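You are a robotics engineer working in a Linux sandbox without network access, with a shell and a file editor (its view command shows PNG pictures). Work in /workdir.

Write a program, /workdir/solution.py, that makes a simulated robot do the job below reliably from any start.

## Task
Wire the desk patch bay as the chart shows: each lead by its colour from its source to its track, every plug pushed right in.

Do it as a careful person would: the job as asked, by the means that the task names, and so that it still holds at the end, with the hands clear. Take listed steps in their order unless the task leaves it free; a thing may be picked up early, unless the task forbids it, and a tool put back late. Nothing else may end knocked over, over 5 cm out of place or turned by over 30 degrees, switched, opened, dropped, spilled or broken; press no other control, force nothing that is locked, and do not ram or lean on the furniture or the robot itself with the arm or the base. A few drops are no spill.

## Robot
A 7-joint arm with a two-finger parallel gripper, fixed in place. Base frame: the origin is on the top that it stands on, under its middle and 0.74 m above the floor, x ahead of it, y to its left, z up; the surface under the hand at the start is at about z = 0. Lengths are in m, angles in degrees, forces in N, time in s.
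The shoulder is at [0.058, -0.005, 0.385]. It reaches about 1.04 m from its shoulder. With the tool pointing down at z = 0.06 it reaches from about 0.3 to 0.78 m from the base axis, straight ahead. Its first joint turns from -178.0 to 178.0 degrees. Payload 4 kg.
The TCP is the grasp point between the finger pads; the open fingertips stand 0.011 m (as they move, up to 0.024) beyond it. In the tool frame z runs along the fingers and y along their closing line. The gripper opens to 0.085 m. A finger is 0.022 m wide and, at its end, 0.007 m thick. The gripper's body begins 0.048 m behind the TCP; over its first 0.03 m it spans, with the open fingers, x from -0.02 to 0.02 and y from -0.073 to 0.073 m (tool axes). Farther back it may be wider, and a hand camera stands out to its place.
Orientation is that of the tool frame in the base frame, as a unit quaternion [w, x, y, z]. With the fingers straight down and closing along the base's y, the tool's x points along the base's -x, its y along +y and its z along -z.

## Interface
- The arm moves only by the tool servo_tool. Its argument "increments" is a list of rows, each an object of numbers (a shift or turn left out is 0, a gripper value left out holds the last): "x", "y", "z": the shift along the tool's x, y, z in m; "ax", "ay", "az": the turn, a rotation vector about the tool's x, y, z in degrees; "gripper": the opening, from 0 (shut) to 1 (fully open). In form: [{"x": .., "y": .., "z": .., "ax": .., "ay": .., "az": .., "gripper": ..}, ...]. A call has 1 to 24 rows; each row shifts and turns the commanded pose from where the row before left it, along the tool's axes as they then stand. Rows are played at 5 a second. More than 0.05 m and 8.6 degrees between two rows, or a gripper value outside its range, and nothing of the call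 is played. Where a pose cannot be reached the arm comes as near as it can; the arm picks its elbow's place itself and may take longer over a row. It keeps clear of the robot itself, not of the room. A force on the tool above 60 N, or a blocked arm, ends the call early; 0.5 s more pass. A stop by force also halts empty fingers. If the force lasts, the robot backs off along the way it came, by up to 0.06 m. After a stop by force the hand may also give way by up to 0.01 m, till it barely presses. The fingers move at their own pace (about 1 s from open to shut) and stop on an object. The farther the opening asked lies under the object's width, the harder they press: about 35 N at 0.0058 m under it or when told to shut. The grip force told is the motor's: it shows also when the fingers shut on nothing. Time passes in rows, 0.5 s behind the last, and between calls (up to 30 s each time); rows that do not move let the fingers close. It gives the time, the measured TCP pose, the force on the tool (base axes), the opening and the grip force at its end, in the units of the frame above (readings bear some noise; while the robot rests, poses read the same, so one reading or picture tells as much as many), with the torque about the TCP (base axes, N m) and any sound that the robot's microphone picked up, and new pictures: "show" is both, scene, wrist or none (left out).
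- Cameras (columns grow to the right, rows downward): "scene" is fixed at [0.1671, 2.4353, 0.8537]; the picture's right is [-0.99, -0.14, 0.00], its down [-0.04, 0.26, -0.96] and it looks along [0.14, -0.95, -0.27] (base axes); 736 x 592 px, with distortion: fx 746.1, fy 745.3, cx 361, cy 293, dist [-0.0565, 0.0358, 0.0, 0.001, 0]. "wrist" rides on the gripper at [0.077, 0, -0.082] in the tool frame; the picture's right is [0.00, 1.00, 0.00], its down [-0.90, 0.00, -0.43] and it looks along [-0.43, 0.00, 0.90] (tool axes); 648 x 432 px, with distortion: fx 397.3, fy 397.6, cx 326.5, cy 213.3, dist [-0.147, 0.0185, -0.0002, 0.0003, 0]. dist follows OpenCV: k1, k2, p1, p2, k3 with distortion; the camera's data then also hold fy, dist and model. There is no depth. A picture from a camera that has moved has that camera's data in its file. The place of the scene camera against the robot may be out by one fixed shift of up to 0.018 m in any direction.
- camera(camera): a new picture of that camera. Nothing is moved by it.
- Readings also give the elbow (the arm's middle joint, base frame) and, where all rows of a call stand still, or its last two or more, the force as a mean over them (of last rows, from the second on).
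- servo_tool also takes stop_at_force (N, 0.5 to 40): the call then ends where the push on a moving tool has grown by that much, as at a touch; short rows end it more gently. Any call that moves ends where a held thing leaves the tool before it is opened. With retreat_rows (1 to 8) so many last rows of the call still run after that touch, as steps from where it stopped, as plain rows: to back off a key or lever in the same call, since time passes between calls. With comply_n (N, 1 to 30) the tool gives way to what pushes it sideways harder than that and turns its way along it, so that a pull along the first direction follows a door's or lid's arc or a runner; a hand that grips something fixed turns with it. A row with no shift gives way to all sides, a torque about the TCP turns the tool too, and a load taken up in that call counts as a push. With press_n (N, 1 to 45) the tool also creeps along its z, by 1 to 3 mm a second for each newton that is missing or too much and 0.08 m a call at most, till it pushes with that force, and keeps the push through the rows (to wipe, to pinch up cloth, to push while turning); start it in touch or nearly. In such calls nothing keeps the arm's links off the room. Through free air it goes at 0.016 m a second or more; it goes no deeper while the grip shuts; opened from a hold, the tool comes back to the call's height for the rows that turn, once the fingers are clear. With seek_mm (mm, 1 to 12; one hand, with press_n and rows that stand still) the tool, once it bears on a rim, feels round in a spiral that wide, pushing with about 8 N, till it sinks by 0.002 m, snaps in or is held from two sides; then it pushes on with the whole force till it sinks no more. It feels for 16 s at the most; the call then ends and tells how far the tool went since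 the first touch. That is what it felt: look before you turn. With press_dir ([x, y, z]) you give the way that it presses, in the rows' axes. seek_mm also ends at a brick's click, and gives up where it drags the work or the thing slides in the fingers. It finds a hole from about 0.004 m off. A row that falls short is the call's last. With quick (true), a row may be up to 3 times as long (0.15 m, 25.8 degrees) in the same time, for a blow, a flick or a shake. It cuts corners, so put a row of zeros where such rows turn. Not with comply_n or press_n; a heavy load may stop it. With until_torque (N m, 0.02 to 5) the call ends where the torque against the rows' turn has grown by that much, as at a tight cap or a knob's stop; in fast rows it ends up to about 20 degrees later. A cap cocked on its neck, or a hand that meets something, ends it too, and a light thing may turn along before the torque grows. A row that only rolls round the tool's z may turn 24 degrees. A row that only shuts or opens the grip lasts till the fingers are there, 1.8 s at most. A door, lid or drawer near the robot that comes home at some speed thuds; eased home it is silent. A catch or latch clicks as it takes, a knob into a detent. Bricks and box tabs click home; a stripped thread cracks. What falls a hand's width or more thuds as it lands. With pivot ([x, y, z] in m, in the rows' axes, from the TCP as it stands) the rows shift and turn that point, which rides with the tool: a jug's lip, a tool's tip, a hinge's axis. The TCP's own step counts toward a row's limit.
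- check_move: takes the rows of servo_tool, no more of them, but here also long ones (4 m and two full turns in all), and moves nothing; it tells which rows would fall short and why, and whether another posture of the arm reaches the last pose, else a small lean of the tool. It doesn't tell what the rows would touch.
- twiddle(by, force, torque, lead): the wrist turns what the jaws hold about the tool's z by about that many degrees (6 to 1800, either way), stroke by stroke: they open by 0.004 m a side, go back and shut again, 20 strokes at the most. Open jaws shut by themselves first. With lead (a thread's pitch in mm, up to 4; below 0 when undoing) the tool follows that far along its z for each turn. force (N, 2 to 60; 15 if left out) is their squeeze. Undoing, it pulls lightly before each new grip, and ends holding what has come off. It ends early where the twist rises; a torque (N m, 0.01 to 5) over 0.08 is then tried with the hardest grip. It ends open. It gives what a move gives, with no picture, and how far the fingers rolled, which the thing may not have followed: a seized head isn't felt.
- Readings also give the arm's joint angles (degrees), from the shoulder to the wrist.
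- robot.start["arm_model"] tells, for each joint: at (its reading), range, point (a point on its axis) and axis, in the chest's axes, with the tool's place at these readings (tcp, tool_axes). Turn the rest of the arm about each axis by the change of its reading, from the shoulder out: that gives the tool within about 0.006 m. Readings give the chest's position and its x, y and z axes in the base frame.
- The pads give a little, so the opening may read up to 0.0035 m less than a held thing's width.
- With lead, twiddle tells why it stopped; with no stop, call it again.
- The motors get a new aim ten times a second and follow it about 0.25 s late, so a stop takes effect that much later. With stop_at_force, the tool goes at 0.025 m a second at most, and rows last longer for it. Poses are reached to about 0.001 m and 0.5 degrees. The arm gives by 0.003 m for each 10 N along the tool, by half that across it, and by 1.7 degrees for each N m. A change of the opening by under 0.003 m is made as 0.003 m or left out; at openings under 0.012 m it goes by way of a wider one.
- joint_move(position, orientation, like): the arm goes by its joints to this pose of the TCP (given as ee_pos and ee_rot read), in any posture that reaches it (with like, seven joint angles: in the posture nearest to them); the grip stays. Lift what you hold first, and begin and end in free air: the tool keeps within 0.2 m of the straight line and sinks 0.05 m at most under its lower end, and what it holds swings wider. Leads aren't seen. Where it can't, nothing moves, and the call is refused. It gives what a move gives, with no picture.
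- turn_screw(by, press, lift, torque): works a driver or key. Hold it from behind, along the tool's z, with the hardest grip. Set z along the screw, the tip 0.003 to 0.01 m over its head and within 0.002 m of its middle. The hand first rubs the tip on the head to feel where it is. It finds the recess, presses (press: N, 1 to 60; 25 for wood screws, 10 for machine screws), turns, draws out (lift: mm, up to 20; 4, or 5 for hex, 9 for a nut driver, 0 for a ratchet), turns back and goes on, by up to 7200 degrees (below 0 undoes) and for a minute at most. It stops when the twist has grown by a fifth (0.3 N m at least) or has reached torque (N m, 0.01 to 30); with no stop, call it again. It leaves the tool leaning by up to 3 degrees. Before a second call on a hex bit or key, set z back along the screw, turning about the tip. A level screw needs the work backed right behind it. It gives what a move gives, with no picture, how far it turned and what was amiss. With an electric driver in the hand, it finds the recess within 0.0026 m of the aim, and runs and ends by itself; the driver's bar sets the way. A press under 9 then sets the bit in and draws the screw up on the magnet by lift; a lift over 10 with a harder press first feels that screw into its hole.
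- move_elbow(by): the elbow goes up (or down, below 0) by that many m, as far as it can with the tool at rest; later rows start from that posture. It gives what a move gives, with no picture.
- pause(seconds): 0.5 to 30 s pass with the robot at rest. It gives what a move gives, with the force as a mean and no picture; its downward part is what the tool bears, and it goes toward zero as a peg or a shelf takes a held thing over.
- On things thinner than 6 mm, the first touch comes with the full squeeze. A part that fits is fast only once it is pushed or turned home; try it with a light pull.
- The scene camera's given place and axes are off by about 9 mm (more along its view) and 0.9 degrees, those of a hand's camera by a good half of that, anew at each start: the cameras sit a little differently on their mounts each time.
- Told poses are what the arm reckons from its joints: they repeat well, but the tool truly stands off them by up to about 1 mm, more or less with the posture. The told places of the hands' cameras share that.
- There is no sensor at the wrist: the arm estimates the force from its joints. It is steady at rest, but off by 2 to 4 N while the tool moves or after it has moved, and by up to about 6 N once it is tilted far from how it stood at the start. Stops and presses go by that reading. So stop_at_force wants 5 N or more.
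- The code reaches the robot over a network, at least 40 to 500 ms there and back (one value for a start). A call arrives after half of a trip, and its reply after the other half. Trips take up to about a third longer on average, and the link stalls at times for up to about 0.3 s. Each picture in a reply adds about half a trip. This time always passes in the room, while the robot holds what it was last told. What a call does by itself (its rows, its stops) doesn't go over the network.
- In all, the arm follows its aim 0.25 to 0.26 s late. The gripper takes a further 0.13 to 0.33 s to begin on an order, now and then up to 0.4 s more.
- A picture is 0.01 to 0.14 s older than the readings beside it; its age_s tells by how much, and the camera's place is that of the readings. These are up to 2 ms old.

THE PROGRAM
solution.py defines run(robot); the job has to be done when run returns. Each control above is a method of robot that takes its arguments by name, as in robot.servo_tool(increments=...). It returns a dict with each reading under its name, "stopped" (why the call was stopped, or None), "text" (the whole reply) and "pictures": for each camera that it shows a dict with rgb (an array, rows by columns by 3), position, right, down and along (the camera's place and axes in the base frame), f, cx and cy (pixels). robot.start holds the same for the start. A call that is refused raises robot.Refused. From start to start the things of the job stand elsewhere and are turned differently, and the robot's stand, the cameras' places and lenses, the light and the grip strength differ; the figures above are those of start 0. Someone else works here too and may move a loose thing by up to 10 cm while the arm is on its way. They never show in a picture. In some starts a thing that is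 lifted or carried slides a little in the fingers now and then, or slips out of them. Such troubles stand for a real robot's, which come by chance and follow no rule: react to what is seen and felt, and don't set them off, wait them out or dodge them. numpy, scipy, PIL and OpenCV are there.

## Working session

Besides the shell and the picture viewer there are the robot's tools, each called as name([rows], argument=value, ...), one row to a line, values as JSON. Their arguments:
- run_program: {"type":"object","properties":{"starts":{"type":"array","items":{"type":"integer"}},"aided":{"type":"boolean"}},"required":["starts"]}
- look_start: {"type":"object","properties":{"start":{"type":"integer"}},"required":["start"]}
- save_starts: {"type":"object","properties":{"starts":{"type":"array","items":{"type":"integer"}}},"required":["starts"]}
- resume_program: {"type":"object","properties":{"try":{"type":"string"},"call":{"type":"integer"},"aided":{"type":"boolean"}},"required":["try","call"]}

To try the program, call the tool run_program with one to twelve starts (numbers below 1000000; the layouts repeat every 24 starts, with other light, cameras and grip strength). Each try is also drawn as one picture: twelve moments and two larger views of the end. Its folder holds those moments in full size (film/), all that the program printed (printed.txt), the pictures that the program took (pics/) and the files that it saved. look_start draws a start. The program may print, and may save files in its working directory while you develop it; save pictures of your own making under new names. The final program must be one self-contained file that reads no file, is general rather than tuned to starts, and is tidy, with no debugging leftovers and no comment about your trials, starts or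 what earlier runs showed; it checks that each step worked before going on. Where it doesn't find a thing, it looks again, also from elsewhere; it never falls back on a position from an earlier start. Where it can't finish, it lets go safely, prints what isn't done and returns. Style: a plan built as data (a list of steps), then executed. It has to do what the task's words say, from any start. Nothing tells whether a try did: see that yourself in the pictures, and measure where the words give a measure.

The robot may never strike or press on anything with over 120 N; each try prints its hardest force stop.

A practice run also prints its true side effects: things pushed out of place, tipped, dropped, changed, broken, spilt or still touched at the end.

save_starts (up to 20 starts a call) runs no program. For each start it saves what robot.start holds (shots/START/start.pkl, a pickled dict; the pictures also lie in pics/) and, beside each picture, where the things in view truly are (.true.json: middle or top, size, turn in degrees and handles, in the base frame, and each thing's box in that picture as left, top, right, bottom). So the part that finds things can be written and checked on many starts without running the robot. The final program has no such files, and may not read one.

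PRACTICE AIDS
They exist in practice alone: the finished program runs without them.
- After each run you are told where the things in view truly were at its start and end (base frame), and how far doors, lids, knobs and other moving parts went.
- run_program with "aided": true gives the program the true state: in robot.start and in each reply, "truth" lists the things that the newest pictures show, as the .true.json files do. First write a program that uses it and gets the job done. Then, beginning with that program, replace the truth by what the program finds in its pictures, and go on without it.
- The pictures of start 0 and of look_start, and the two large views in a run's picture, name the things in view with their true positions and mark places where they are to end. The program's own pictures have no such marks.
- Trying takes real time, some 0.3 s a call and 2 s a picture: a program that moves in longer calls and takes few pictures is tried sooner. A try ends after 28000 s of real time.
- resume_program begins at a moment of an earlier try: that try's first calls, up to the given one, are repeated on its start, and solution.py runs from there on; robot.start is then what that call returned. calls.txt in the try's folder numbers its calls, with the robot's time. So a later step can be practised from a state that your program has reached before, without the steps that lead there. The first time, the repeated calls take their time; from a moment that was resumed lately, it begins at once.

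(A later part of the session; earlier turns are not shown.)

```bash
cd /workdir; cat src/c_bay.py src/d_chart.py src/e_sight.py
```

```text
# ---------------------------------------------------------------- the patch bay

BAY_HEIGHT = 0.045
PITCH = 0.048
ROW_GAP = 0.064
RING = 0.0097
TRACK, SOURCE = 0, 1
SOCKETS = np.array([[((column - 2.5) * PITCH, (row - 0.5) * ROW_GAP, 0.0) for column in range(6)]
                    for row in (TRACK, SOURCE)])


def level_frame(origin, degrees):
    return Pose(origin, axes(UP, heading(degrees)))


def find_rings(view):
    """Places where a bright ring on a dark ground lies at the bay's height."""
    below = view.on_level(view.lens.centre, BAY_HEIGHT)
    ticks = np.arange(-0.5, 0.5, 0.0015)
    grid = level_grid(level_frame(below, 0.0), ticks, ticks)
    shade = np.log(sample(view.grey, view.pixels(grid)) + 10)

    def around(radius):
        return np.array([ndimage.shift(shade, offset[:2] * radius / 0.0015, order=1, mode="nearest")
                         for offset in heading(np.arange(0.0, 360.0, 30.0))])

    score = np.sort(around(0.0065), 0)[1] - np.sort(around(0.0125), 0)[-4]
    score = cv2.GaussianBlur(score, (0, 0), 0.8)
    return grid[(score > 0.3) & (score == ndimage.maximum_filter(score, 11))]


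def find_bay(view):
    """The bay's frame if the picture shows its sockets (it may be turned end for end), or None."""
    rings = find_rings(view)
    model = SOCKETS.reshape(-1, 3)
    best, most = None, 7
    for a, b in itertools.combinations(rings, 2):
        columns = round(np.linalg.norm(b - a) / PITCH)
        if not 2 <= columns <= 5 or abs(np.linalg.norm(b - a) / columns / PITCH - 1) > 0.06:
            continue
        R = axes(UP, b - a)
        for first in SOCKETS[:, :6 - columns].reshape(-1, 3):
            frame = Pose((a + b) / 2 - R @ (first + [columns * PITCH / 2, 0, 0]), R)
            misses = np.linalg.norm(frame.out(model)[:, None] - rings, axis=2).min(1)
            hit = (misses < 0.009).reshape(2, 6)
            score = hit.sum() - misses[hit.ravel()].mean() * 50
            if hit[:, 0].any() and hit[:, 5].any() and score > most:
                best, most = frame, score
    return best


def ring_centre(view, frame, place, search):
    """The pixel of the middle of the ring near a place in the bay's frame, or None."""
    ticks = np.arange(-search - 0.013, search + 0.0131, 0.0005)
    spot = Pose(frame.out(place), frame.R)
    pixels = view.pixels(level_grid(spot, ticks, ticks))
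    patch = np.log(sample(view.grey, pixels) + 10)
    radii = np.hypot(*np.mgrid[-24:25, -24:25]) * 0.0005
    template = ((radii < RING) & (radii > 0.002)).astype(np.float32)
    match = cv2.matchTemplate(patch, template, cv2.TM_CCOEFF_NORMED)
    _, quality, _, (i, j) = cv2.minMaxLoc(match)
    if not quality > 0.55:
        return None
    centre = np.array([ticks[i + 24], ticks[j + 24], 0.0])
    spokes = heading(np.arange(0.0, 360.0, 10.0))
    reach = np.arange(0.0058, 0.0136, 0.0002)
    for _ in range(2):
        pixels = view.pixels(spot.out(centre + spokes[:, None] * reach[:, None]))
        profile = sample(view.grey, pixels)
        inner, outer = profile[:, :6].mean(1), profile[:, -6:].mean(1)
        share = (profile - outer[:, None]) / np.maximum(inner - outer, 1)[:, None]
        radius = reach[0] + 0.0002 * np.clip(share, 0, 1).sum(1)
        good = (inner > 1.4 * outer + 3) & view.lens.holds(pixels).all(1)
        terms = np.column_stack([spokes[:, :2], np.ones(len(spokes))])
        for limit in (0.001, 0.0005, 0.0004):
            if good.sum() < 24:
                return None
            fit = np.linalg.lstsq(terms[good], radius[good], rcond=None)[0]
            good &= np.abs(terms @ fit - radius) < limit
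        centre[:2] += fit[:2]
    return view.pixels(spot.out(centre)) if abs(fit[2] - RING) < 0.001 else None


def calibrate(lens, views, frame):
    """Fits the bay's frame and the camera's seat to the rings; returns the frame and the count."""
    count = 0
    for search in (0.016, 0.004):
        seen = [(view.told, place, ring_centre(view, frame, place, search))
                for view in views for place in SOCKETS.reshape(-1, 3)]
        seen = [s for s in seen if s[2] is not None]
        if len(seen) < 6:
            break
        (eyes, turns), places = stacked([s[0] for s in seen]), np.array([s[1] for s in seen])
        pixels = np.array([s[2] for s in seen])

        def parts(v):
            return level_frame(v[:3], v[3]), Pose(v[4:7], Rotation.from_rotvec(v[7:]).as_matrix())

        def misfit(v):
            bay, error = parts(v)
            told = np.einsum("ni,nij->nj", bay.out(places) - eyes, turns)
            return np.concatenate([(lens.pixels(error.into(told)) - pixels).ravel(), v[4:7] / 0.02,
                                   v[7:] / 0.03, [(v[2] - BAY_HEIGHT) / 0.002]])

        guess = np.concatenate([frame.p, [bearing(frame.R[:, 0])], np.zeros(6)])
        fit = least_squares(misfit, least_squares(misfit, guess, x_scale="jac").x, loss="soft_l1",
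                            f_scale=0.7, x_scale="jac")
        frame, lens.error = parts(fit.x)
        count = int(np.sum(np.linalg.norm(fit.fun[:-7].reshape(-1, 2), axis=1) < 2))
    return frame, count


def facing_front(frame, views):
    """The frame with the tracks in front. Their label repeats itself from socket to socket."""
    step, repeat = 0.0005, {}
    for side in (-1, 1):
        grid = level_grid(frame, np.arange(-0.14, 0.14, step), side * np.arange(0.047, 0.056, step))
        scores = []
        for view in views:
            pixels = view.pixels(grid)
            if view.lens.holds(pixels).all():
                strip = np.log(sample(view.grey, pixels) + 10)
                strip -= cv2.blur(strip, (31, 1))
                scores.append(max(np.corrcoef(strip[:, :-n].ravel(), strip[:, n:].ravel())[0, 1]
                                  for n in range(int(0.045 / step), int(0.051 / step))))
        repeat[side] = np.mean(scores) if scores else 0.0
    return frame if repeat[-1] >= repeat[1] else Pose(frame.p, turn(UP, 180) @ frame.R)



def bay_solids(frame):
    """The bay itself, the wall behind it, and the back of the desk, where other things stand."""
    return {"bay": Box((-0.153, -0.069, -BAY_HEIGHT), (0.153, 0.069, 0.0), frame),
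            "wall": Box((-2.0, 0.42, -1.0), (2.0, 1.0, 2.0), frame),
            "back": Box((-2.0, 0.28, -1.0), (2.0, 1.0, 0.06), frame)}

# ---------------------------------------------------------------- the chart

HUES = {"red": 2.0, "orange": 24.0, "yellow": 48.0, "green": 126.0, "blue": 223.0}
COLOURS = [*HUES, "white"]
CHART_LEAN = Pose(UP * 0.17, turn((1, 0, 0), 60))
DISCS = CHART_LEAN.out(SOCKETS * [0.062 / PITCH, 0.073 / ROW_GAP, 0.0])


def opened(image, width):
    """The image without the bright things that are narrower than width."""
    shape = cv2.MORPH_ELLIPSE if width < 20 else cv2.MORPH_RECT
    return cv2.morphologyEx(image, cv2.MORPH_OPEN, cv2.getStructuringElement(shape, (width, width)))


def find_chart(view, bay):
    """The chart's level frame behind the bay and the pixels of its twelve discs, or None."""
    value = cv2.GaussianBlur(view.rgb.max(2), (0, 0), 0.8)
    spots = (opened(value, 9) > 1.4 * opened(value, 31) + 5).astype(np.uint8)
    _, _, stats, centres = cv2.connectedComponentsWithStats(spots)
    centres = centres[stats[:, cv2.CC_STAT_AREA] < 900]
    if len(centres) < 12:
        return None
    tree = cKDTree(centres)
    feet = flat(level_grid(bay, np.arange(-0.25, 0.25, 0.006), np.arange(0.15, 0.5, 0.006)))
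    feet, best, least = feet.reshape(-1, 3), None, np.inf
    for yaw in bearing(bay.R[:, 0]) + np.arange(-36.0, 37.0, 3.0):
        pixels = view.pixels(feet[:, None, None] + DISCS @ turn(UP, yaw).T)
        misses = np.minimum(tree.query(pixels, distance_upper_bound=14)[0], 14).mean((1, 2))
        if misses.min() < least:
            best, least = [*feet[misses.argmin()], yaw], misses.min()

    def misfit(v):
        pixels = view.pixels(level_frame(v[:3], v[3]).out(DISCS))
        return (pixels - centres[tree.query(pixels)[1]]).ravel()

    fit = least_squares(misfit, best, loss="soft_l1", x_scale="jac")
    if np.abs(fit.fun).max() > 5:
        return None
    frame = level_frame(flat(fit.x[:3]), fit.x[3])
    return frame, centres[tree.query(view.pixels(level_frame(fit.x[:3], fit.x[3]).out(DISCS)))[1]]


def read_chart(view, discs, grey):
    """For each colour its columns (track, source), or None if a disc's colour is unclear."""
    rgb = sample(cv2.blur(view.rgb, (3, 3)), discs) / grey
    hue, strength, _ = np.moveaxis(cv2.cvtColor(rgb.astype(np.float32), cv2.COLOR_RGB2HSV), -1, 0)
    costs = np.stack([np.abs(wrap(hue - h)) / 20 + (strength < 0.3) for h in HUES.values()]
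                     + [strength / 0.3], 1)
    columns = [linear_sum_assignment(cost)[1] for cost in costs]
    if max(cost[range(6), column].max() for cost, column in zip(costs, columns)) > 1:
        return None
    return dict(zip(COLOURS, np.transpose(columns).tolist()))


def chart_solids(frame):
    return {"chart": Box((-0.21, -0.19, -0.02), (0.21, 0.12, 0.003), frame @ CHART_LEAN),
            "easel": Box((-0.16, -0.125, 0.0), (0.16, 0.1, 0.03), frame)}

# ---------------------------------------------------------------- plugs and cables in pictures

# Distances along a plug, from the middle of its barrel toward its tip.
TIP, BARREL, BOOT = 0.0485, 0.0145, -0.0245
PLUG_RADIUS, SHAFT_RADIUS, CABLE_RADIUS = 0.0065, 0.0032, 0.0025
SHAFT = 0.03
# The rims of a plug: how far along, how wide, and the degrees of it that show to either side.
RIMS = [(BOOT, 0.0028, 35), (-BARREL, PLUG_RADIUS, 60), (BARREL, PLUG_RADIUS, 60),
        (TIP - SHAFT, PLUG_RADIUS, 60), (TIP - 0.001, 0.0027, 35)]


class Plug:
    """The middle of a plug's barrel, and the way that its tip points."""

    def __init__(self, middle, way, score=1.0):
        self.middle, self.way, self.score = np.asarray(middle, float), unit(way), score

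    def at(self, along):
        return self.middle + np.multiply.outer(along, self.way)

    def moved(self, pose):
        return Plug(pose.out(self.middle), pose.R @ self.way, self.score)


def ramp(x, low, high):
    return np.clip((x - low) / (high - low), 0.0, 1.0)


def table_grey(views, bay):
    """The table's colour round the bay: the measure for white and for brightness."""
    grid = level_grid(bay, np.arange(-0.4, 0.4, 0.01), np.arange(-0.2, 0.15, 0.01), -BAY_HEIGHT)
    rgb = np.concatenate([sample(view.rgb, view.pixels(grid))[view.lens.holds(view.pixels(grid))]
                          for view in views])
    value = rgb.max(1)
    return np.median(rgb[value > 0.6 * np.percentile(value, 75)], 0).astype(np.float32)


class Sight:
    """Finds plugs and cables by their colour in any number of views."""

    # Spots of a plug's outline, as (along, across).
    INSIDE = list(itertools.product((-0.012, -0.006, 0.0, 0.006, 0.0125), (-0.005, 0.0, 0.005)))
    BESIDE = list(itertools.product((-0.01, 0.0, 0.01), (-0.0083, 0.0083)))
    AHEAD = [(0.0175, -0.003), (0.0175, 0.003), (0.027, -0.005), (0.027, 0.005)]
    ON_BOOT = [(-0.018, -0.0015), (-0.018, 0.0015), (-0.021, 0.0)]
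    ON_CABLE = list(itertools.product((-0.029, -0.036), (-0.0025, 0.0, 0.0025)))
    SPOTS = np.array(INSIDE + BESIDE + AHEAD + ON_BOOT + ON_CABLE)
    PARTS = np.cumsum([len(INSIDE), len(BESIDE), len(AHEAD), len(ON_BOOT)])

    def __init__(self, bay, solids, grey):
        self.bay, self.solids, self.grey = bay, solids, grey
        self.random = np.random.default_rng(0)
        rise = np.linspace(-1, 1, 160)
        self.ways = heading(np.arange(160) * 137.5) * np.sqrt(1 - rise ** 2)[:, None] + np.outer(rise, UP)

    def shadow(self, view, things):
        """A mask of the pixels that these convex sets of points cover."""
        mask = np.zeros(view.grey.shape, np.uint8)
        for points in things:
            pixels = view.pixels(points)
            pixels = pixels[pixels[:, 0] > -1e3]
            if len(pixels) > 2:
                cv2.fillConvexPoly(mask, cv2.convexHull(np.int32(pixels)), 1)
        return cv2.dilate(mask, np.ones((5, 5), np.uint8))

    def layers(self, view, colour):
        """By pixel: how well it has the colour, how dark it is, and whether it tells anything."""
        if colour not in view.layers:
            rgb = cv2.GaussianBlur(view.rgb, (0, 0), 0.6) / self.grey
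            hue, strength, value = cv2.split(cv2.cvtColor(rgb, cv2.COLOR_RGB2HSV))
            plain = np.float32((strength < 0.2) & (value > 0.5) & (value < 1.45))
            lighter = (value * (cv2.blur(plain, (71, 71)) + 0.02)
                       / (cv2.blur(plain * value, (71, 71)) + 0.02))
            hidden = [self.solids["chart"].edges(0.03)]
            if colour in HUES:
                tint = (ramp(np.abs(wrap(hue - HUES[colour])), *((14, 8) if HUES[colour] < 90 else (40, 25)))
                        * ramp(strength, *((0.25, 0.65) if HUES[colour] < 90 else (0.18, 0.5))) * ramp(value, 0.04, 0.1))
            elif colour == "white":
                tint = ramp(lighter, 1.1, 1.45) * ramp(strength, 0.35, 0.25)
                hidden += [Box((-0.15, y, 0), (0.15, y + 0.016, 0), self.bay).edges(0.03)
                           for y in (-0.062, 0.046)]
                hidden += list(self.bay.out(SOCKETS.reshape(-1, 1, 3) + RING * heading(np.arange(0.0, 360.0, 45.0))))
            else:
                tint = (ramp(lighter, 1.35, 1.25) * ramp(strength, 0.25, 0.18)
                        * ramp(value, 0.25, 0.4))
            hidden += [view.tool.out(box.edges(0.012)) for box in hand_boxes(view.gap)[:8]]
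            valid = 1 - self.shadow(view, hidden)
            view.layers[colour] = np.float32(np.dstack([tint, ramp(lighter, 0.75, 0.45), np.ones_like(tint)])
                                             * valid[..., None])
        return view.layers[colour]

    def read(self, view, colour, points):
        """The layers at points; what the bay hides tells nothing."""
        values = sample(self.layers(view, colour), view.pixels(points))
        return values * ~self.solids["bay"].hides(view.camera.p, points)[..., None]

    def scores(self, views, colour, middles, ways):
        """How well plugs at these places and ways match the views, from 0 to about 1."""
        total, weight = 0.0, 0.15
        for view in views:
            across = np.cross(ways, unit(middles - view.camera.p))
            side_on = ramp(np.linalg.norm(across, axis=1), 0.3, 0.75)
            points = (middles[:, None] + self.SPOTS[:, :1] * ways[:, None]
                      + self.SPOTS[:, 1:] * unit(across)[:, None])
            values = sample(self.layers(view, colour), view.pixels(points))
            inside, beside, ahead, boot, cable = np.split(values, self.PARTS, 1)
            seen = inside[..., 2].mean(1) * ~self.solids["bay"].hides(view.camera.p, middles)
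            barrel = inside[..., 0].sum(1) / np.maximum(inside[..., 2].sum(1), 1.0)
            ends = (boot[..., 1].mean(1) + cable[..., 0].reshape(-1, 2, 3).max(2).mean(1)
                    + 1 - ahead[..., 0].mean(1) - boot[..., 0].mean(1)) / 3
            match = (barrel * (1 - 0.8 * beside[..., 0].mean(1))
                     * (side_on * (0.2 + 0.8 * ends) + (1 - side_on) * 0.6))
            total, weight = total + seen * match, weight + seen
        return total / weight

    def ground(self, points):
        return BAY_HEIGHT * (self.solids["bay"].distance(flat(points) + UP * 0.01) < 0)

    def refine(self, views, colour, plug, lying=False):
        """The best match near a plug, free in space or touching the table."""
        middle, way = plug.middle, plug.way
        for spread in 0.003 * 0.7 ** np.arange(7):
            middles = middle + self.random.normal(0, spread, (250, 3))
            ways = unit(way + self.random.normal(0, spread * 60, (250, 3)))
            if lying:
                ways[:, 2] = np.clip(ways[:, 2], -0.16, 0.0)
                middles[:, 2] = PLUG_RADIUS - ways[:, 2] * (TIP - SHAFT)
            scores = self.scores(views, colour, middles, unit(ways))
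            best = np.argsort(-scores)[:20]
            middle, way = middles[best].mean(0), unit(ways[best].mean(0))
        return Plug(middle, way, scores[best].mean())

    def settle(self, views, colour, plug):
        """A refined plug, taken to lie on the table unless the views say otherwise."""
        free = self.refine(views, colour, plug)
        if free.middle[2] > 0.03 or abs(free.way[2]) > 0.7:
            return free
        lying = self.refine(views, colour, free, lying=True)
        return lying if lying.score > free.score - 0.04 else free

    def shows(self, view, colour, plug):
        return self.scores([view], colour, plug.middle[None], plug.way[None])[0] > 0.33

    def seeds(self, views, colour):
        """Places in space where the colour is as thick as a barrel."""
        heights = np.arange(PLUG_RADIUS, 0.2, 0.004)
        ball = np.concatenate([np.eye(3), -np.eye(3)]) * 0.004
        seeds = []
        for view in views:
            depth = cv2.distanceTransform(np.uint8(self.layers(view, colour)[..., 0] > 0.5), cv2.DIST_L2, 5)
            depth = cv2.GaussianBlur(depth, (0, 0), 1.5)
            peaks = np.argwhere((depth > 1.2) & (depth == ndimage.maximum_filter(depth, 9)))
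            for row, column in peaks:
                places = view.on_level([column, row], heights[:, None])
                radius = depth[row, column] * view.camera.into(places)[:, 2] / view.lens.focal[0]
                places = places[(radius > 0.0033) & (radius < 0.009)]
                if len(places):
                    values = sum(self.read(other, colour, places[:, None] + ball).mean(1) for other in views)
                    fill = values[:, 0] / (values[:, 2] + 0.15) - places[:, 2] / 2
                    seeds.append((fill.max(), places[fill.argmax()]))
        kept = []
        for fill, place in sorted(seeds, key=lambda seed: -seed[0]):
            if fill > 0.35 and all(np.linalg.norm(place - other) > 0.007 for other in kept):
                kept.append(place)
        return kept[:40]

    def plugs(self, views, colour, wanted=lambda place: True):
        """The plugs of a colour, the best match first."""
        guesses = []
        for seed in filter(wanted, self.seeds(views, colour)):
            ways = np.repeat(self.ways, 5, 0)
            middles = seed + ways * np.tile(np.linspace(-0.008, 0.008, 5), len(self.ways))[:, None]
            scores = self.scores(views, colour, middles, ways)
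            for along in (TIP, BOOT):
                ends = middles + ways * along
                scores -= 20 * np.maximum(self.ground(ends) - 0.004 - ends[:, 2], 0)
            guesses.append(Plug(middles[scores.argmax()], ways[scores.argmax()], scores.max()))
        found = []
        for guess in sorted(guesses, key=lambda plug: -plug.score)[:8]:
            if all(np.linalg.norm(guess.middle - plug.middle) > 0.012 for plug in found):
                found.append(self.settle(views, colour, guess))
        found = [plug for plug in found if plug.score > 0.42 and wanted(plug.middle)]
        return sorted(found, key=lambda plug: -plug.score)[:2]

    def bare(self, views, points, but=None):
        """Whether the bare table, or the lead `but`, shows at points in the latest view of them."""
        bare = np.zeros(points.shape[:-1], bool)
        for view in views:
            values = self.read(view, "table", points)
            free = values[..., 0] > 0.5
            if but:
                free |= ndimage.maximum_filter(self.read(view, but, points)[..., 0], 5) > 0.4
            bare = np.where(values[..., 2] > 0.99, free, bare)
        return bare

    def cable(self, views, colour):
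        """Points of a lead above and round the bay, where most of the views agree."""
        found = [np.zeros((0, 3))]
        for view in views:
            rows, columns = np.nonzero(self.layers(view, colour)[::2, ::2, 0] > 0.7)
            if len(rows):
                rays = unit(view.rays(2.0 * np.column_stack([columns, rows])))
                points = (view.camera.p + rays * np.arange(0.1, 0.6, 0.003)[:, None, None]).reshape(-1, 3)
                inside = Box((-0.33, -0.25, -BAY_HEIGHT), (0.33, 0.22, 0.22), self.bay).distance(points) < 0
                found.append(points[inside & (self.solids["bay"].distance(points) > 0)])
        points = np.concatenate(found)
        if len(points):
            values = np.array([self.read(view, colour, points) for view in views])
            agree = np.sum(values[..., 0] > 0.4, 0)
            points = points[(agree >= 3) & (agree >= np.sum(values[..., 2] > 0.5, 0) - 1)]
        _, first, counts = np.unique(np.floor(points / 0.008), axis=0, return_index=True, return_counts=True)
        return points[first[counts > 2]]

    def pieces(self, views, colour, plugs):
        """Pieces of a cable that lie on the table, as plugs; the score is best at its middle."""
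        ticks = np.arange(-0.27, 0.27, 0.0015)
        grid = level_grid(level_frame(flat(plugs[0].middle), 0.0), ticks, ticks, CABLE_RADIUS)
        values = np.array([self.read(view, colour, grid) for view in views])
        seen = values[..., 2] > 0.99
        mask = np.all((values[..., 0] > 0.4) | ~seen, 0) & seen.any(0)
        for plug in plugs:
            mask &= Box((-0.012, -0.012, BOOT), (0.012, 0.012, TIP + 0.01),
                        Pose(plug.middle, axes(plug.way, UP + 0.01))).distance(grid) > 0
        parts = ndimage.label(ndimage.maximum_filter(mask, 7))[0]
        tails = np.min([np.linalg.norm(grid - plug.at(BOOT - 0.012), axis=2) for plug in plugs], 0) < 0.015
        points = grid[mask & np.isin(parts, parts[tails])]
        if not len(points):
            return []
        tree, pieces = cKDTree(points), []
        for point in points:
            near = points[tree.query_ball_point(point, 0.013)]
            reach = min(np.linalg.norm(point - plug.at(BOOT)) for plug in plugs)
            if len(near) < 25 or reach < 0.025 or any(np.linalg.norm(point - q.middle) < 0.012 for q in pieces):
                continue
            _, spread, ways = np.linalg.svd(near - near.mean(0), full_matrices=False)
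            if spread[1] < 0.33 * spread[0] and 0.4 < len(near) / 58 < 1.5:
                pieces.append(Plug(near.mean(0), ways[0], min(reach / 0.12, 1.0)))
        return pieces


def plug_edges(eye, middles, ways):
    """Points on the edges across plugs and along them, as seen from eye; both by plug and edge."""
    middles, ways = middles[:, None, None], ways[:, None, None]
    across = unit(np.cross(ways, middles - eye))
    along, radius, arc = np.transpose(RIMS)[..., None, None]
    angles = np.radians(arc) * np.linspace(-1, 1, 7)[:, None]
    rims = middles + ways * along + radius * (np.cross(ways, across) * np.cos(angles) + across * np.sin(angles))
    along = np.repeat([np.linspace(0.009, 0.018, 7), np.linspace(0.022, 0.044, 7)], 2, 0)[..., None]
    offsets = np.outer([PLUG_RADIUS, SHAFT_RADIUS], [1, -1]).reshape(4, 1, 1)
    return rims, middles + ways * along + across * offsets


def edge_match(view, middles, ways):
    """By plug: how sharply the picture changes at each of its rims, and at each of its sides."""
    if "slopes" not in view.layers:
        image = cv2.GaussianBlur(np.log(view.rgb + 12), (0, 0), 0.8)
        slopes = [np.linalg.norm(np.gradient(image, axis=k), axis=2) for k in (0, 1)]
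        view.layers["slopes"] = [np.float32(slope / (slope + 0.12)) for slope in slopes]
    return [sample(slope, view.pixels(points)).mean(2)
            for slope, points in zip(view.layers["slopes"], plug_edges(view.camera.p, middles, ways))]


def in_hand(view, held, doubt):
    """The plug between the pads, in the tool's frame; doubt tells how far it may be from held."""
    frame = np.array([held.way, np.cross(held.way, [0.0, 1.0, 0.0]), [0.0, 1.0, 0.0]])
    usual = np.array([0.003, 0.002, 0.001, 0.07, 0.03]) * doubt

    def plugs(v):
        return held.middle + v[:, :3] @ frame, unit(held.way + v[:, 3:] @ frame[1:])

    def scores(v):
        middles, ways = plugs(v)
        rims, sides = edge_match(view, view.tool.out(middles), ways @ view.tool.R.T)
        return rims.sum(1) + sides.sum(1) / 2 - np.log1p((v / usual) ** 2).sum(1) / 20

    best = np.array(list(itertools.product(np.arange(-0.02, 0.02, 0.0004), np.arange(-0.008, 0.0081, 0.002),
                                           [0.0], np.arange(-0.4, 0.41, 0.04), [0.0])))
    random = np.random.default_rng(0)
    for spread in 0.75 ** np.arange(10):
        best = best[np.argsort(-scores(best))[:40]]
        steps = random.normal(0, spread, (600, 5)) * [0.0003, 0.001, 0.0003, 0.02, 0.01]
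        best = np.concatenate([best, np.repeat(best, 15, 0) + steps])
    best = best[[scores(best).argmax()]]
    return Plug(*(part[0] for part in plugs(best)), scores(best)[0])


def stands_proud(view, mouth):
    """How far the plug between the fingers stands out of its socket, by a picture from the side."""
    shifts = level_grid(Pose(mouth, axes(np.cross(UP, view.tool.R[:, 1]), UP)),
                        np.arange(-0.003, SHAFT, 0.0002), np.arange(-0.002, 0.0021, 0.0005)).reshape(-1, 3)
    rims, sides = edge_match(view, shifts + UP * (TIP - SHAFT), np.tile(-UP, (len(shifts), 1)))
    return shifts[np.argmax(rims[:, :4].sum(1) + sides[:, :2].sum(1) / 2), 2] - mouth[2]
```

```bash
cd /workdir; cat src/g_room.py src/h_plan.py
```

```text
# ---------------------------------------------------------------- free room and routes

PLATE = Box((-0.15, -0.22, 0.065), (0.12, 0.22, 0.1))
DANGLE = 0.35


class Room:
    """What the hand has to keep clear of: solids, standing plugs, and the cables between them."""

    def __init__(self, arm):
        self.arm = arm
        shoulder = arm.joints.shoulder
        self.solids = {"plate": PLATE,
                       "column": Box(flat(shoulder) - [0.05, 0.05, 0], shoulder + [0.05, 0.05, 0.06])}
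        self.pegs, self.cords = {}, {}
        self.shapes = {}
        self.front = np.zeros(3)

    def shape(self, gap):
        """The hand's boxes, and points on the outlines of its fingers and of the rest."""
        key = round(gap, 3)
        if key not in self.shapes:
            boxes = hand_boxes(key)
            self.shapes[key] = boxes, [np.concatenate([box.edges(0.012) for box in part])
                                       for part in (boxes[:4], boxes[4:])]
        return self.shapes[key]

    def clearance(self, p, R, gap):
        """By pose: the room round the fingers (the table left out), and round the rest of the hand."""
        result = []
        for k, outline in enumerate(self.shape(gap)[1]):
            points = outline @ R.transpose(0, 2, 1) + p[:, None]
            least = points[..., 2].min(1) if k else np.full(len(p), 1.0)
            for solid in self.solids.values():
                least = np.minimum(least, solid.distance(points).min(1))
            result.append(least)
        return result

    def distances(self, p, R, gap, things):
        """By pose and by point of these things: its distance from the hand."""
        points = np.concatenate([[UP * 9.0], *things])
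        local = (points - p[:, None]) @ R
        return np.min([box.distance(local) for box in self.shape(gap)[0]], 0)

    def brush(self, p, R, gap):
        """By pose: how much the hand is in the way of the cables."""
        return ramp(self.distances(p, R, gap, self.cords.values()), 0.015, -0.01).sum(1)

    def passable(self, path, gap, hang):
        p, R = stacked(along_path(path, 0.025, 8))
        if self.arm.joints.ease(p, R)[1:].min() < 0:
            return False
        leads = [*self.pegs.values(), *self.cords.values()]
        rooms = [(np.minimum(np.minimum(*self.clearance(p, R, gap)), p[:, 2] - PAD_END), 0.025),
                 (self.distances(p, R, gap, leads).min(1), 0.035)]
        if hang:
            below = p[:, None] - UP * np.linspace(0.05, hang - 0.06, 10)[:, None]
            near = [solid.distance(below).min(1) for solid in self.solids.values()]
            near += [cKDTree(points).query(below)[0].min(1) for points in leads]
            rooms.append((np.min(near, 0), 0.09))
        return all(room.min() >= min(margin, room[0] - 0.004, room[-1] - 0.004) for room, margin in rooms)

    def raised(self, pose, height, hang=0.0):
        """The pose lifted to a height, and drawn in or out to where the arm reaches it well.

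        With a dangling lead the hand also comes upright, as far as the wrist allows.
        """
        joints = self.arm.joints
        pose = pose + UP * max(height - pose.p[2], 0.0)
        if hang:
            down = unit(unit(flat(pose.p - joints.shoulder)) * 0.55 * ramp(height, 0.42, 0.6) - UP)
            pose = Pose(pose.p, turn(np.cross(pose.R[:, 2], down), between(pose.R[:, 2], down)) @ pose.R)
        wrist = pose.p - joints.hand * pose.R[:, 2] - joints.shoulder
        near, far = (np.sqrt(max(r ** 2 - wrist[2] ** 2, 0.03)) for r in (0.36, 0.69))
        out = np.linalg.norm(wrist[:2])
        return pose + unit(flat(wrist)) * (np.clip(out, near, far) - out)

    def arc(self, start, goal, long_way):
        """Poses from start to goal that carry the wrist round the robot and turn the hand evenly."""
        joints = self.arm.joints

        def parts(pose):
            wrist = pose.p - joints.hand * pose.R[:, 2] - joints.shoulder
            R = turn(UP, -bearing(wrist)) @ pose.R
            tilt = unit(np.cross(-UP, R[:, 2])) * between(-UP, R[:, 2])
            yaw = bearing(Rotation.from_rotvec(-tilt, degrees=True).apply(R[:, 0]))
            return np.array([bearing(wrist), yaw, *tilt, np.linalg.norm(wrist[:2]), wrist[2]])

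        first = parts(start)
        change = parts(goal) - first
        change[:2] = wrap(change[:2])
        change[1] -= 360 * np.sign(change[1]) * long_way
        count = max(int(np.abs(change[:5]).max() // 30) + 1, 4)
        poses = []
        for v in first + np.arange(1, count + 1)[:, None] / count * change:
            R = (turn(UP, v[0]) @ Rotation.from_rotvec(v[2:5], degrees=True).as_matrix()
                 @ axes(-UP, heading(v[1])))
            wrist = joints.shoulder + heading(v[0]) * v[5] + UP * v[6]
            poses.append(Pose(wrist + joints.hand * R[:, 2], R))
        return poses

    def routes(self, start, goal, gap, hang):
        """Free paths from start to goal: one for each way round that the hand may turn."""
        shapes = [(height, 0.0) for height in (0.0, 0.16, 0.3, 0.42)]
        if hang:
            shapes = itertools.product(hang + np.array([0.04, 0.11, 0.18, 0.25]), (0.0, 0.08, 0.16))
        for long_way, options in zip((False, True), itertools.tee(shapes)):
            for height, bow in options:
                a, b = (self.raised(q, height, hang) if height else q for q in (start, goal))
                arc = self.arc(a, b, long_way)
                arc = [pose + self.front * bow * np.sin(np.pi * (k + 1) / len(arc)) for k, pose in enumerate(arc)]
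                if self.passable([start, a, *arc, goal], gap, hang):
                    yield [a, *arc, goal]
                    break

    def travel(self, goal, then=(), hang=0.0):
        """Goes to goal in a posture from which the poses in then can be followed.

        hang is the length of what dangles from the hand.
        """
        arm = self.arm
        height = 0.6 if hang else 0.42
        perch = self.raised(goal, height, hang)
        for posture in [None, *arm.joints.postures([perch, goal, *then])]:
            if posture is not None and not (self.rise(height, hang) and arm.swing(perch, posture)):
                continue
            for route in self.routes(arm.pose, goal, arm.gap, hang):
                if arm.can_follow([*route, *then]):
                    arm.move(route, step=0.025 if hang else 0.045)
                    if np.linalg.norm(arm.pose.p - goal.p) < 0.02 and arm.pose.angle_to(goal) < 4:
                        return True
        return False

    def rise(self, height, hang=0.0):
        arm = self.arm
        top = self.raised(arm.pose, height, hang)
        for path in ([arm.pose, top], [arm.pose, arm.pose + UP * 0.08, top]):
            if self.passable(path, arm.gap, 0.0):
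                arm.move(path[1:], step=0.03)
                return True
        return False

    def onward(self, grip, path):
        """The poses from a grip to the end of a path, with a dangling lead and in one posture."""
        for route in self.routes(grip.lifted, path[0], 2 * grip.radius, DANGLE):
            poses = [grip.lifted, *route, *path[1:]]
            if self.arm.joints.postures([grip.before, grip.pose, *poses]):
                return poses
        return None

    def viewpoints(self, target, distances, elevations):
        """Free and reachable tool poses that see target above the fingers, the nearest first."""
        arm = self.arm
        poses = []
        for distance, elevation, side, roll in itertools.product(
                distances, np.radians(elevations), np.arange(0.0, 360.0, 30.0), np.arange(0.0, 360.0, 45.0)):
            way = heading(side) * np.cos(elevation) + UP * np.sin(elevation)
            eye, up = target + way * distance, turn(way, roll) @ -unit(heading(side) - way * (way @ heading(side)))
            if not any(solid.hides(eye, target + way * 0.02) for solid in self.solids.values()):
                poses.append(arm.aimed(eye, target - up * distance * 0.15, up))
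        if not poses:
            return []
        p, R = stacked(poses)
        strain = arm.joints.strain(p, R, arm.angles[5] < 0)
        keep = np.flatnonzero((strain < 3) & (p[:, 2] > 0.08) & (R[:, 2, 2] < -0.4))
        cost = (strain + np.linalg.norm(p - arm.pose.p, axis=1) / 0.5
                + [pose.angle_to(arm.pose) / 120 for pose in poses])
        keep = keep[np.argsort(cost[keep])][:250]
        if len(keep):
            room = np.minimum(np.minimum(*self.clearance(p[keep], R[keep], arm.gap)),
                              self.distances(p[keep], R[keep], arm.gap, self.cords.values()).min(1))
            keep = keep[room > 0.04]
        return [poses[k] for k in keep]

# ---------------------------------------------------------------- grips and carries

OPEN = 0.028
RELEASE = 0.024
HOVER = 0.012
REST = 0.205
LEAN = 45.0
PLUG_ANGLES = (30, 35, 40, 45, 50, 55, 60)


def plug_bite(height):
    """How far the pads reach past a plug's axis: to the ground if that is near."""
    return max(height - 0.0006, 0.0057) if height < 0.014 else 0.008


class Grip:
    """A tool pose that pinches a plug or a piece of cable, and what it costs."""

    def __init__(self, plug, side, angle, bite, flip=False, radius=PLUG_RADIUS):
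        """The hand comes from `side`, at `angle` to the plug, and reaches `bite` past its axis."""
        sin, cos = np.sin(np.radians(angle)), np.cos(np.radians(angle))
        R = axes(plug.way * cos - side * sin, plug.way * sin + side * cos)
        corner = np.array([-PAD_HALF * np.sign(cos), 0.0, PAD_END])
        p = plug.at(-0.005 * np.sign(cos)) - side * bite - R @ corner
        self.pose = Pose(p, R * [-1, -1, 1] if flip else R)
        self.plug, self.side, self.angle, self.bite, self.flip = plug, side, angle, bite, flip
        self.held = plug.moved(self.pose.inverse())
        self.radius, self.cost = radius, 0.0

    @property
    def before(self):
        return self.pose + (self.side * 0.04 - self.pose.R[:, 2] * 0.03)

    @property
    def lifted(self):
        return self.pose + UP * 0.06

    @property
    def drop_height(self):
        """How high the held thing's middle is let go, with all of it just over the table."""
        return max(self.radius, self.bite) + 0.003 + TIP * abs(self.plug.way[2])

    def fitted(self, plug):
        """The same grip for a corrected plug."""
        side = unit(self.side - plug.way * (self.side @ plug.way))
        bite = plug_bite(plug.middle[2]) if plug.middle[2] < 0.02 else self.bite
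        return Grip(plug, side, self.angle, bite, self.flip)


def upright(held, facing, tip, lean=0.0):
    """The tool's pose that holds a plug straight down, the fingers leaning toward `facing`.

    With lean, the plug's boot is tipped toward `facing`, so that the cable hangs on that side.
    """
    R = (turn(np.cross(UP, facing), lean) @ axes(-UP, -facing)
         @ axes(held.way, np.array([1.0, 0.0, -1.0])).T)
    return Pose(tip - R @ held.at(TIP), R)


def wrapping(facing, way):
    """The cost of a cable that leaves the hand this way: behind the fingers it winds round them."""
    return (np.maximum(between(facing, way) - 60, 0) / 30) ** 2


class Planner:
    CELL = 0.005

    def __init__(self, room, sight):
        self.room, self.sight = room, sight
        self.joints, self.bay = room.arm.joints, sight.bay
        self.back = self.bay.R[:, 1]
        self.known, self.shunned = {}, []
        self.taken = None

    def map_table(self, views, but=None):
        ticks = np.arange(-0.75, 0.75, self.CELL)
        self.taken = ~self.sight.bare(views, level_grid(self.bay, ticks, ticks, 0.002 - BAY_HEIGHT), but)
        self.known.clear()

    def clutter(self, points):
        """Whether anything but bare table is under these points."""
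        cells = np.clip(np.rint((self.bay.into(points) + 0.75) / self.CELL), 0, len(self.taken) - 1)
        return self.taken[cells[..., 1].astype(int), cells[..., 0].astype(int)] | (
            PLATE.distance(flat(points) + UP * 0.08) < 0.03)

    def strip(self, start, way, length, width):
        """The share of a strip of the table that is not bare."""
        return self.clutter(level_grid(Pose(start, axes(UP, way)), np.arange(0.0, length, 0.007),
                                       np.arange(-width / 2, width / 2, 0.007))).mean()

    def crowding(self, p, R, gap, margin, but=None):
        """By pose: a cost for what is near the hand, and 100 or more for what is in its way."""
        room = self.room
        fingers, body = room.clearance(p, R, gap)
        pegs = room.distances(p, R, gap, [v for k, v in room.pegs.items() if k != but]).min(1) - PLUG_RADIUS
        return (100.0 * ((fingers < margin) | (body < 0.008) | (pegs < 0.003))
                + ramp(body, 0.03, 0.008) + ramp(pegs, 0.012, 0.003) + room.brush(p, R, gap) / 3)

    def priced(self, grips, gap, views):
        """The grips that can be taken, the cheapest first."""
        if not grips:
            return []
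        p, R = stacked([grip.pose for grip in grips])
        before = stacked([grip.before for grip in grips])[0]
        cost = np.maximum(self.joints.strain(p, R), self.joints.strain(before, R)) + [g.cost for g in grips]
        keep = np.argsort(cost)[:min(np.sum(cost < 100), 400)]
        if not len(keep):
            return []
        grips, p, R, before, cost = [grips[k] for k in keep], p[keep], R[keep], before[keep], cost[keep]
        cost += self.crowding(p, R, gap, 0.0003) + self.crowding(before, R, gap, 0.003) / 2
        ends = np.array(list(itertools.product((-PAD_HALF, 0.0, PAD_HALF), (-0.007, 0.0, 0.007), (-1, 1))))
        ends = np.column_stack([ends[:, 0], ends[:, 2] * (gap / 2 + 0.004 + ends[:, 1]), np.full(18, PAD_END)])
        ends = ends @ R.transpose(0, 2, 1) + p[:, None]
        cost += 100.0 * (ends[..., 2].min(1) < -0.0015)
        if views:
            low = ends[..., 2] < 0.012
            cost += 3 * np.sum(~self.sight.bare(views, flat(ends) + UP * 0.002) & low, 1) / (low.sum(1) + 0.1)
        for pose in self.shunned:
            cost += 3.0 * ((np.linalg.norm(p - pose.p, axis=1) < 0.02) & (R[:, :, 2] @ pose.R[:, 2] > 0.9))
        for grip, value in zip(grips, cost):
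            grip.cost = value
        return sorted((grip for grip in grips if grip.cost < 50), key=lambda grip: grip.cost)

    def plug_grips(self, plug, views, angles=PLUG_ANGLES, flips=(False,)):
        top = axes(plug.way, UP + self.back * 1e-3)[:, 0]
        height = plug.middle[2] - self.sight.ground(plug.middle)
        rolls = (0,) if height < 0.014 else np.arange(-180, 180, 20)
        grips = [Grip(plug, turn(plug.way, roll) @ top, angle, plug_bite(height), flip)
                 for roll, angle, flip in itertools.product(rolls, angles, flips)]
        return self.priced([grip for grip in grips if grip.pose.R[2, 2] < -0.3], OPEN, views)

    def any_grips(self, plugs, pieces, views):
        """Grips that are good enough to move a lead: on a plug from any side, or on the cable."""
        angles, flips = range(30, 151, 15), (False, True)
        grips = []
        for piece, skew, angle, flip in itertools.product(pieces, range(-36, 37, 18), angles, flips):
            skewed = Plug(piece.middle, turn(UP, skew) @ piece.way)
            grips.append(Grip(skewed, UP, angle, CABLE_RADIUS + 0.001, flip, CABLE_RADIUS))
            grips[-1].cost = 1.5 + abs(angle - 90) / 60 + (skew / 36) ** 2 + 2 * (1 - piece.score)
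        grips = self.priced(grips, OPEN, views)
        grips += [grip for plug in plugs for grip in self.plug_grips(plug, views, angles, flips)]
        return sorted(grips, key=lambda grip: grip.cost)

    def entries(self, socket, held):
        """(cost, facing) for the ways to hold a plug over a socket, the cheapest first."""
        facings = heading(bearing(self.back) + np.arange(0.0, 360.0, 10.0))
        p, R = stacked([upright(held, facing, self.bay.out(SOCKETS[socket])) for facing in facings])
        cost = np.maximum(self.joints.strain(p - UP * SHAFT, R), self.joints.strain(p + UP * 0.12, R))
        cost += self.crowding(p - UP * SHAFT, R, RELEASE, 0.001, socket)
        cost += np.mean([self.crowding(p + UP * rise, R, RELEASE, 0.001, socket) for rise in (0.0, 0.04)], 0)
        return sorted(((c, f) for c, f in zip(cost, facings) if c < 30), key=lambda entry: entry[0])

    def carry_cost(self, held, path):
        """The cost of what is near the hand and its plug on a path, and of the arm's strain."""
        p, R = stacked(along_path(path, 0.03, 15))
        plug = held.at(np.linspace(0.0, TIP, 4)) @ R.transpose(0, 2, 1) + p[:, None]
        near = cKDTree(np.concatenate([[UP * 9.0], *self.room.cords.values()])).query(plug)[0].min(1)
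        return (self.crowding(p, R, 2 * PLUG_RADIUS, 0.003).max() + self.joints.strain(p, R).max()
                + ramp(near, 0.02, 0.005).sum() / 2)

    def descent(self, held, mouth, facing, top):
        """From the carrying height down to just above a socket, while the plug comes upright."""
        return [upright(held, facing, flat(mouth) + UP * top, LEAN),
                upright(held, facing, flat(mouth) + UP * min(top - 0.03, 0.14), LEAN / 3),
                upright(held, facing, mouth + UP * 0.05), upright(held, facing, mouth + UP * HOVER)]

    def round_anchor(self, start, held, anchor, end, facing, top):
        """Paths that take a tethered plug from start round its anchor, to `top` above end."""
        first, last = start.out(held.at(TIP)) - anchor, end - anchor
        turned = [wrap(bearing(f) - bearing(-way)) for f, way in
                  ((np.cross(start.R[:, 1], UP), first), (facing, last))]
        lifted = start + (UP * 0.04 - unit(flat(first)) * 0.01)
        radii = (min(np.linalg.norm(first[:2]), 0.14), 0.08, min(np.linalg.norm(last[:2]), 0.14))
        swing = wrap(bearing(last) - bearing(first))
        for swing in [swing] + [swing - 360 * np.sign(swing)] * bool(abs(swing) > 120):
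            path = [lifted]
            for t in np.linspace(0, 1, 7)[:-1]:
                angle = bearing(first) + swing * t
                tip = flat(anchor) + heading(angle) * np.interp(t, (0, 0.4, 1), radii) + UP * (top - 0.04 * (t == 0))
                path.append(upright(held, heading(angle + 180 + np.interp(t, (0, 1), turned)), tip, LEAN))
            yield path

    def crossings(self, start, held, anchor, socket, facing):
        """(cost, path) that take a tethered plug over the cables to its socket, the cheapest first."""
        anchor, mouth = self.bay.out(SOCKETS[anchor]), self.bay.out(SOCKETS[socket])
        options = []
        for top in (0.13, 0.17, 0.21):
            for path in self.round_anchor(start, held, anchor, mouth, facing, top):
                path += self.descent(held, mouth, facing, top)
                options.append((self.carry_cost(held, path[:-2]) + 8 * top, path))
        return sorted((option for option in options if option[0] < 50), key=lambda option: option[0])

    def facings(self, entries, anchor, socket):
        """The entries of a socket, with the cost of the cable that leads to its anchor."""
        way = self.bay.R @ (SOCKETS[anchor] - SOCKETS[socket])
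        return sorted(((cost + 1.5 * wrapping(facing, way), facing) for cost, facing in entries),
                      key=lambda entry: entry[0])

    def pairings(self, plug, views, anchor, socket):
        """(cost, grip, facing) for a lead's second plug, the cheapest first."""
        return sorted(((grip.cost + cost + (60 - grip.angle) / 20, grip, facing)
                       for grip in self.plug_grips(plug, views)
                       for cost, facing in self.facings(self.entries_at(socket, grip.angle), anchor, socket)[:6:2]),
                      key=lambda pairing: pairing[0])

    def to_second(self, plug, views, anchor, socket):
        """(cost, grip, facing, path) for a lead's second plug, the cheapest first."""
        plans = []
        for cost, grip, facing in self.pairings(plug, views, anchor, socket)[:16]:
            for extra, path in self.crossings(grip.pose, grip.held, anchor, socket, facing):
                if self.joints.postures([grip.before, grip.pose, *path]):
                    plans.append((cost + extra, grip, facing, path))
                    break
            if len(plans) == 5:
                break
        return sorted(plans, key=lambda plan: plan[0])

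    def entries_at(self, socket, angle):
        key = (socket, angle)
            self.known[key] = self.entries(socket, Grip(Plug(UP, self.back), UP, angle, 0.0057).held)

    def rests(self, track, source):
        """(cost, plug) for the places where a lead's second plug may wait on the table."""
        anchor = self.bay.out(SOCKETS[track])
        others = [points[0] for socket, points in self.room.pegs.items() if socket != track]
        rests = []
        for degrees in np.arange(-80.0, 81.0, 10.0):
            way = turn(UP, degrees) @ -self.back
            plug = Plug(flat(anchor) + way * REST + UP * PLUG_RADIUS, way)
            if any((peg - anchor) @ way > 0 and abs(np.cross(way, peg - anchor)[2]) < 0.025 for peg in others):
                continue
            clutter = self.strip(plug.at(-0.06), way, 0.14, 0.08)
            if clutter < 0.25:
                rests += [(pairing[0] + 30 * clutter, plug) for pairing in self.pairings(plug, (), track, source)[:1]]
        costs = np.array([cost for cost, _ in rests])
        ways = np.array([plug.way for _, plug in rests]).reshape(-1, 3)
        return sorted(((cost + 2 - np.sum(between(ways, plug.way) < 15) * 0.7
                        + np.mean(costs[between(ways, plug.way) < 15]), plug) for cost, plug in rests),
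                      key=lambda rest: rest[0])

    def laying(self, held, socket, facing, rest):
        """The path that lays a dangling plug down at its rest and ends over the other one's socket."""
        mouth = self.bay.out(SOCKETS[socket])
        yaw = wrap(bearing(facing) - bearing(rest.way))
        stops = ((0.15, 0.34, 0.0), (0.15, 0.3, 0.0), (0.1, 0.275, 0.1), (0.05, 0.23, 0.5))
        return [upright(held, turn(UP, yaw * part) @ rest.way, flat(mouth) + rest.way * out + UP * height, LEAN)
                for out, height, part in stops] + self.descent(held, mouth, facing, 0.17)

    def to_first(self, held, socket, rests, entries):
        """(cost, facing, rest, path) for a lead's first plug, the cheapest first."""
        pairs = [(cost + extra + wrapping(facing, rest.way), facing, rest)
                 for cost, facing in entries for extra, rest in rests]
        plans = []
        for cost, facing, rest in sorted(pairs, key=lambda pair: pair[0])[:40:2]:
            path = self.laying(held, socket, facing, rest)
            cost += self.carry_cost(held, path[:-2])
            if cost < 80 and self.joints.postures(path):
                plans.append((cost, facing, rest, path))
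                if len(plans) == 4:
                    break
        return sorted(plans, key=lambda plan: plan[0])

    def lanes(self, grip, track):
        """Paths that lay a gripped lead out on bare table, where a plug is then easily taken."""
        by_plug = grip.radius == PLUG_RADIUS
        angle = np.median([a for a in PLUG_ANGLES if self.entries_at(track, a)] or [45])
        ends = level_grid(self.bay, np.arange(-0.45, 0.46, 0.05), np.arange(-0.3, 0.2, 0.04), -BAY_HEIGHT)
        ends = flat(ends.reshape(-1, 3))
        ends = ends[~self.clutter(ends[:, None] + 0.04 * heading(np.arange(0.0, 360.0, 30.0))).any(1)]
        lanes = []
        for way, twist in itertools.product(heading(np.arange(0.0, 360.0, 22.5)), (180,) if by_plug else (90, -90)):
            spin = turn(UP, bearing(way) + twist - bearing(grip.plug.way))
            laid = Pose(spin @ (grip.pose.p - grip.plug.middle) + UP * grip.drop_height, spin @ grip.pose.R)
            later = [Plug(way * length + UP * PLUG_RADIUS, turn(UP, skew) @ way) for length, skew in
                     (((0, 170), (0, 190)) if by_plug else itertools.product((0.15, 0.22), (-25, 25)))]
            poses = [laid, laid + (way * 0.33 + UP * 0.36), *(Grip(q, UP, angle, 0.0057).pose for q in later)]
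            strain = np.max([self.joints.strain(ends + q.p, np.tile(q.R, (len(ends), 1, 1))) for q in poses], 0)
            for end, cost in zip(ends[strain < 3], strain[strain < 3]):
                clutter = self.strip(end - way * 0.08, way, 0.48 if by_plug else 0.4, 0.13)
                if clutter < 0.1:
                    lanes.append((cost + 30 * clutter, [pose + end for pose in poses]))
        lanes = [(cost + self.crowding(*stacked(poses), OPEN, 0.0003).max(), poses[1::-1])
                 for cost, poses in sorted(lanes, key=lambda lane: lane[0])[:80]]
        return [path for cost, path in sorted(lanes, key=lambda lane: lane[0]) if cost < 50]
```

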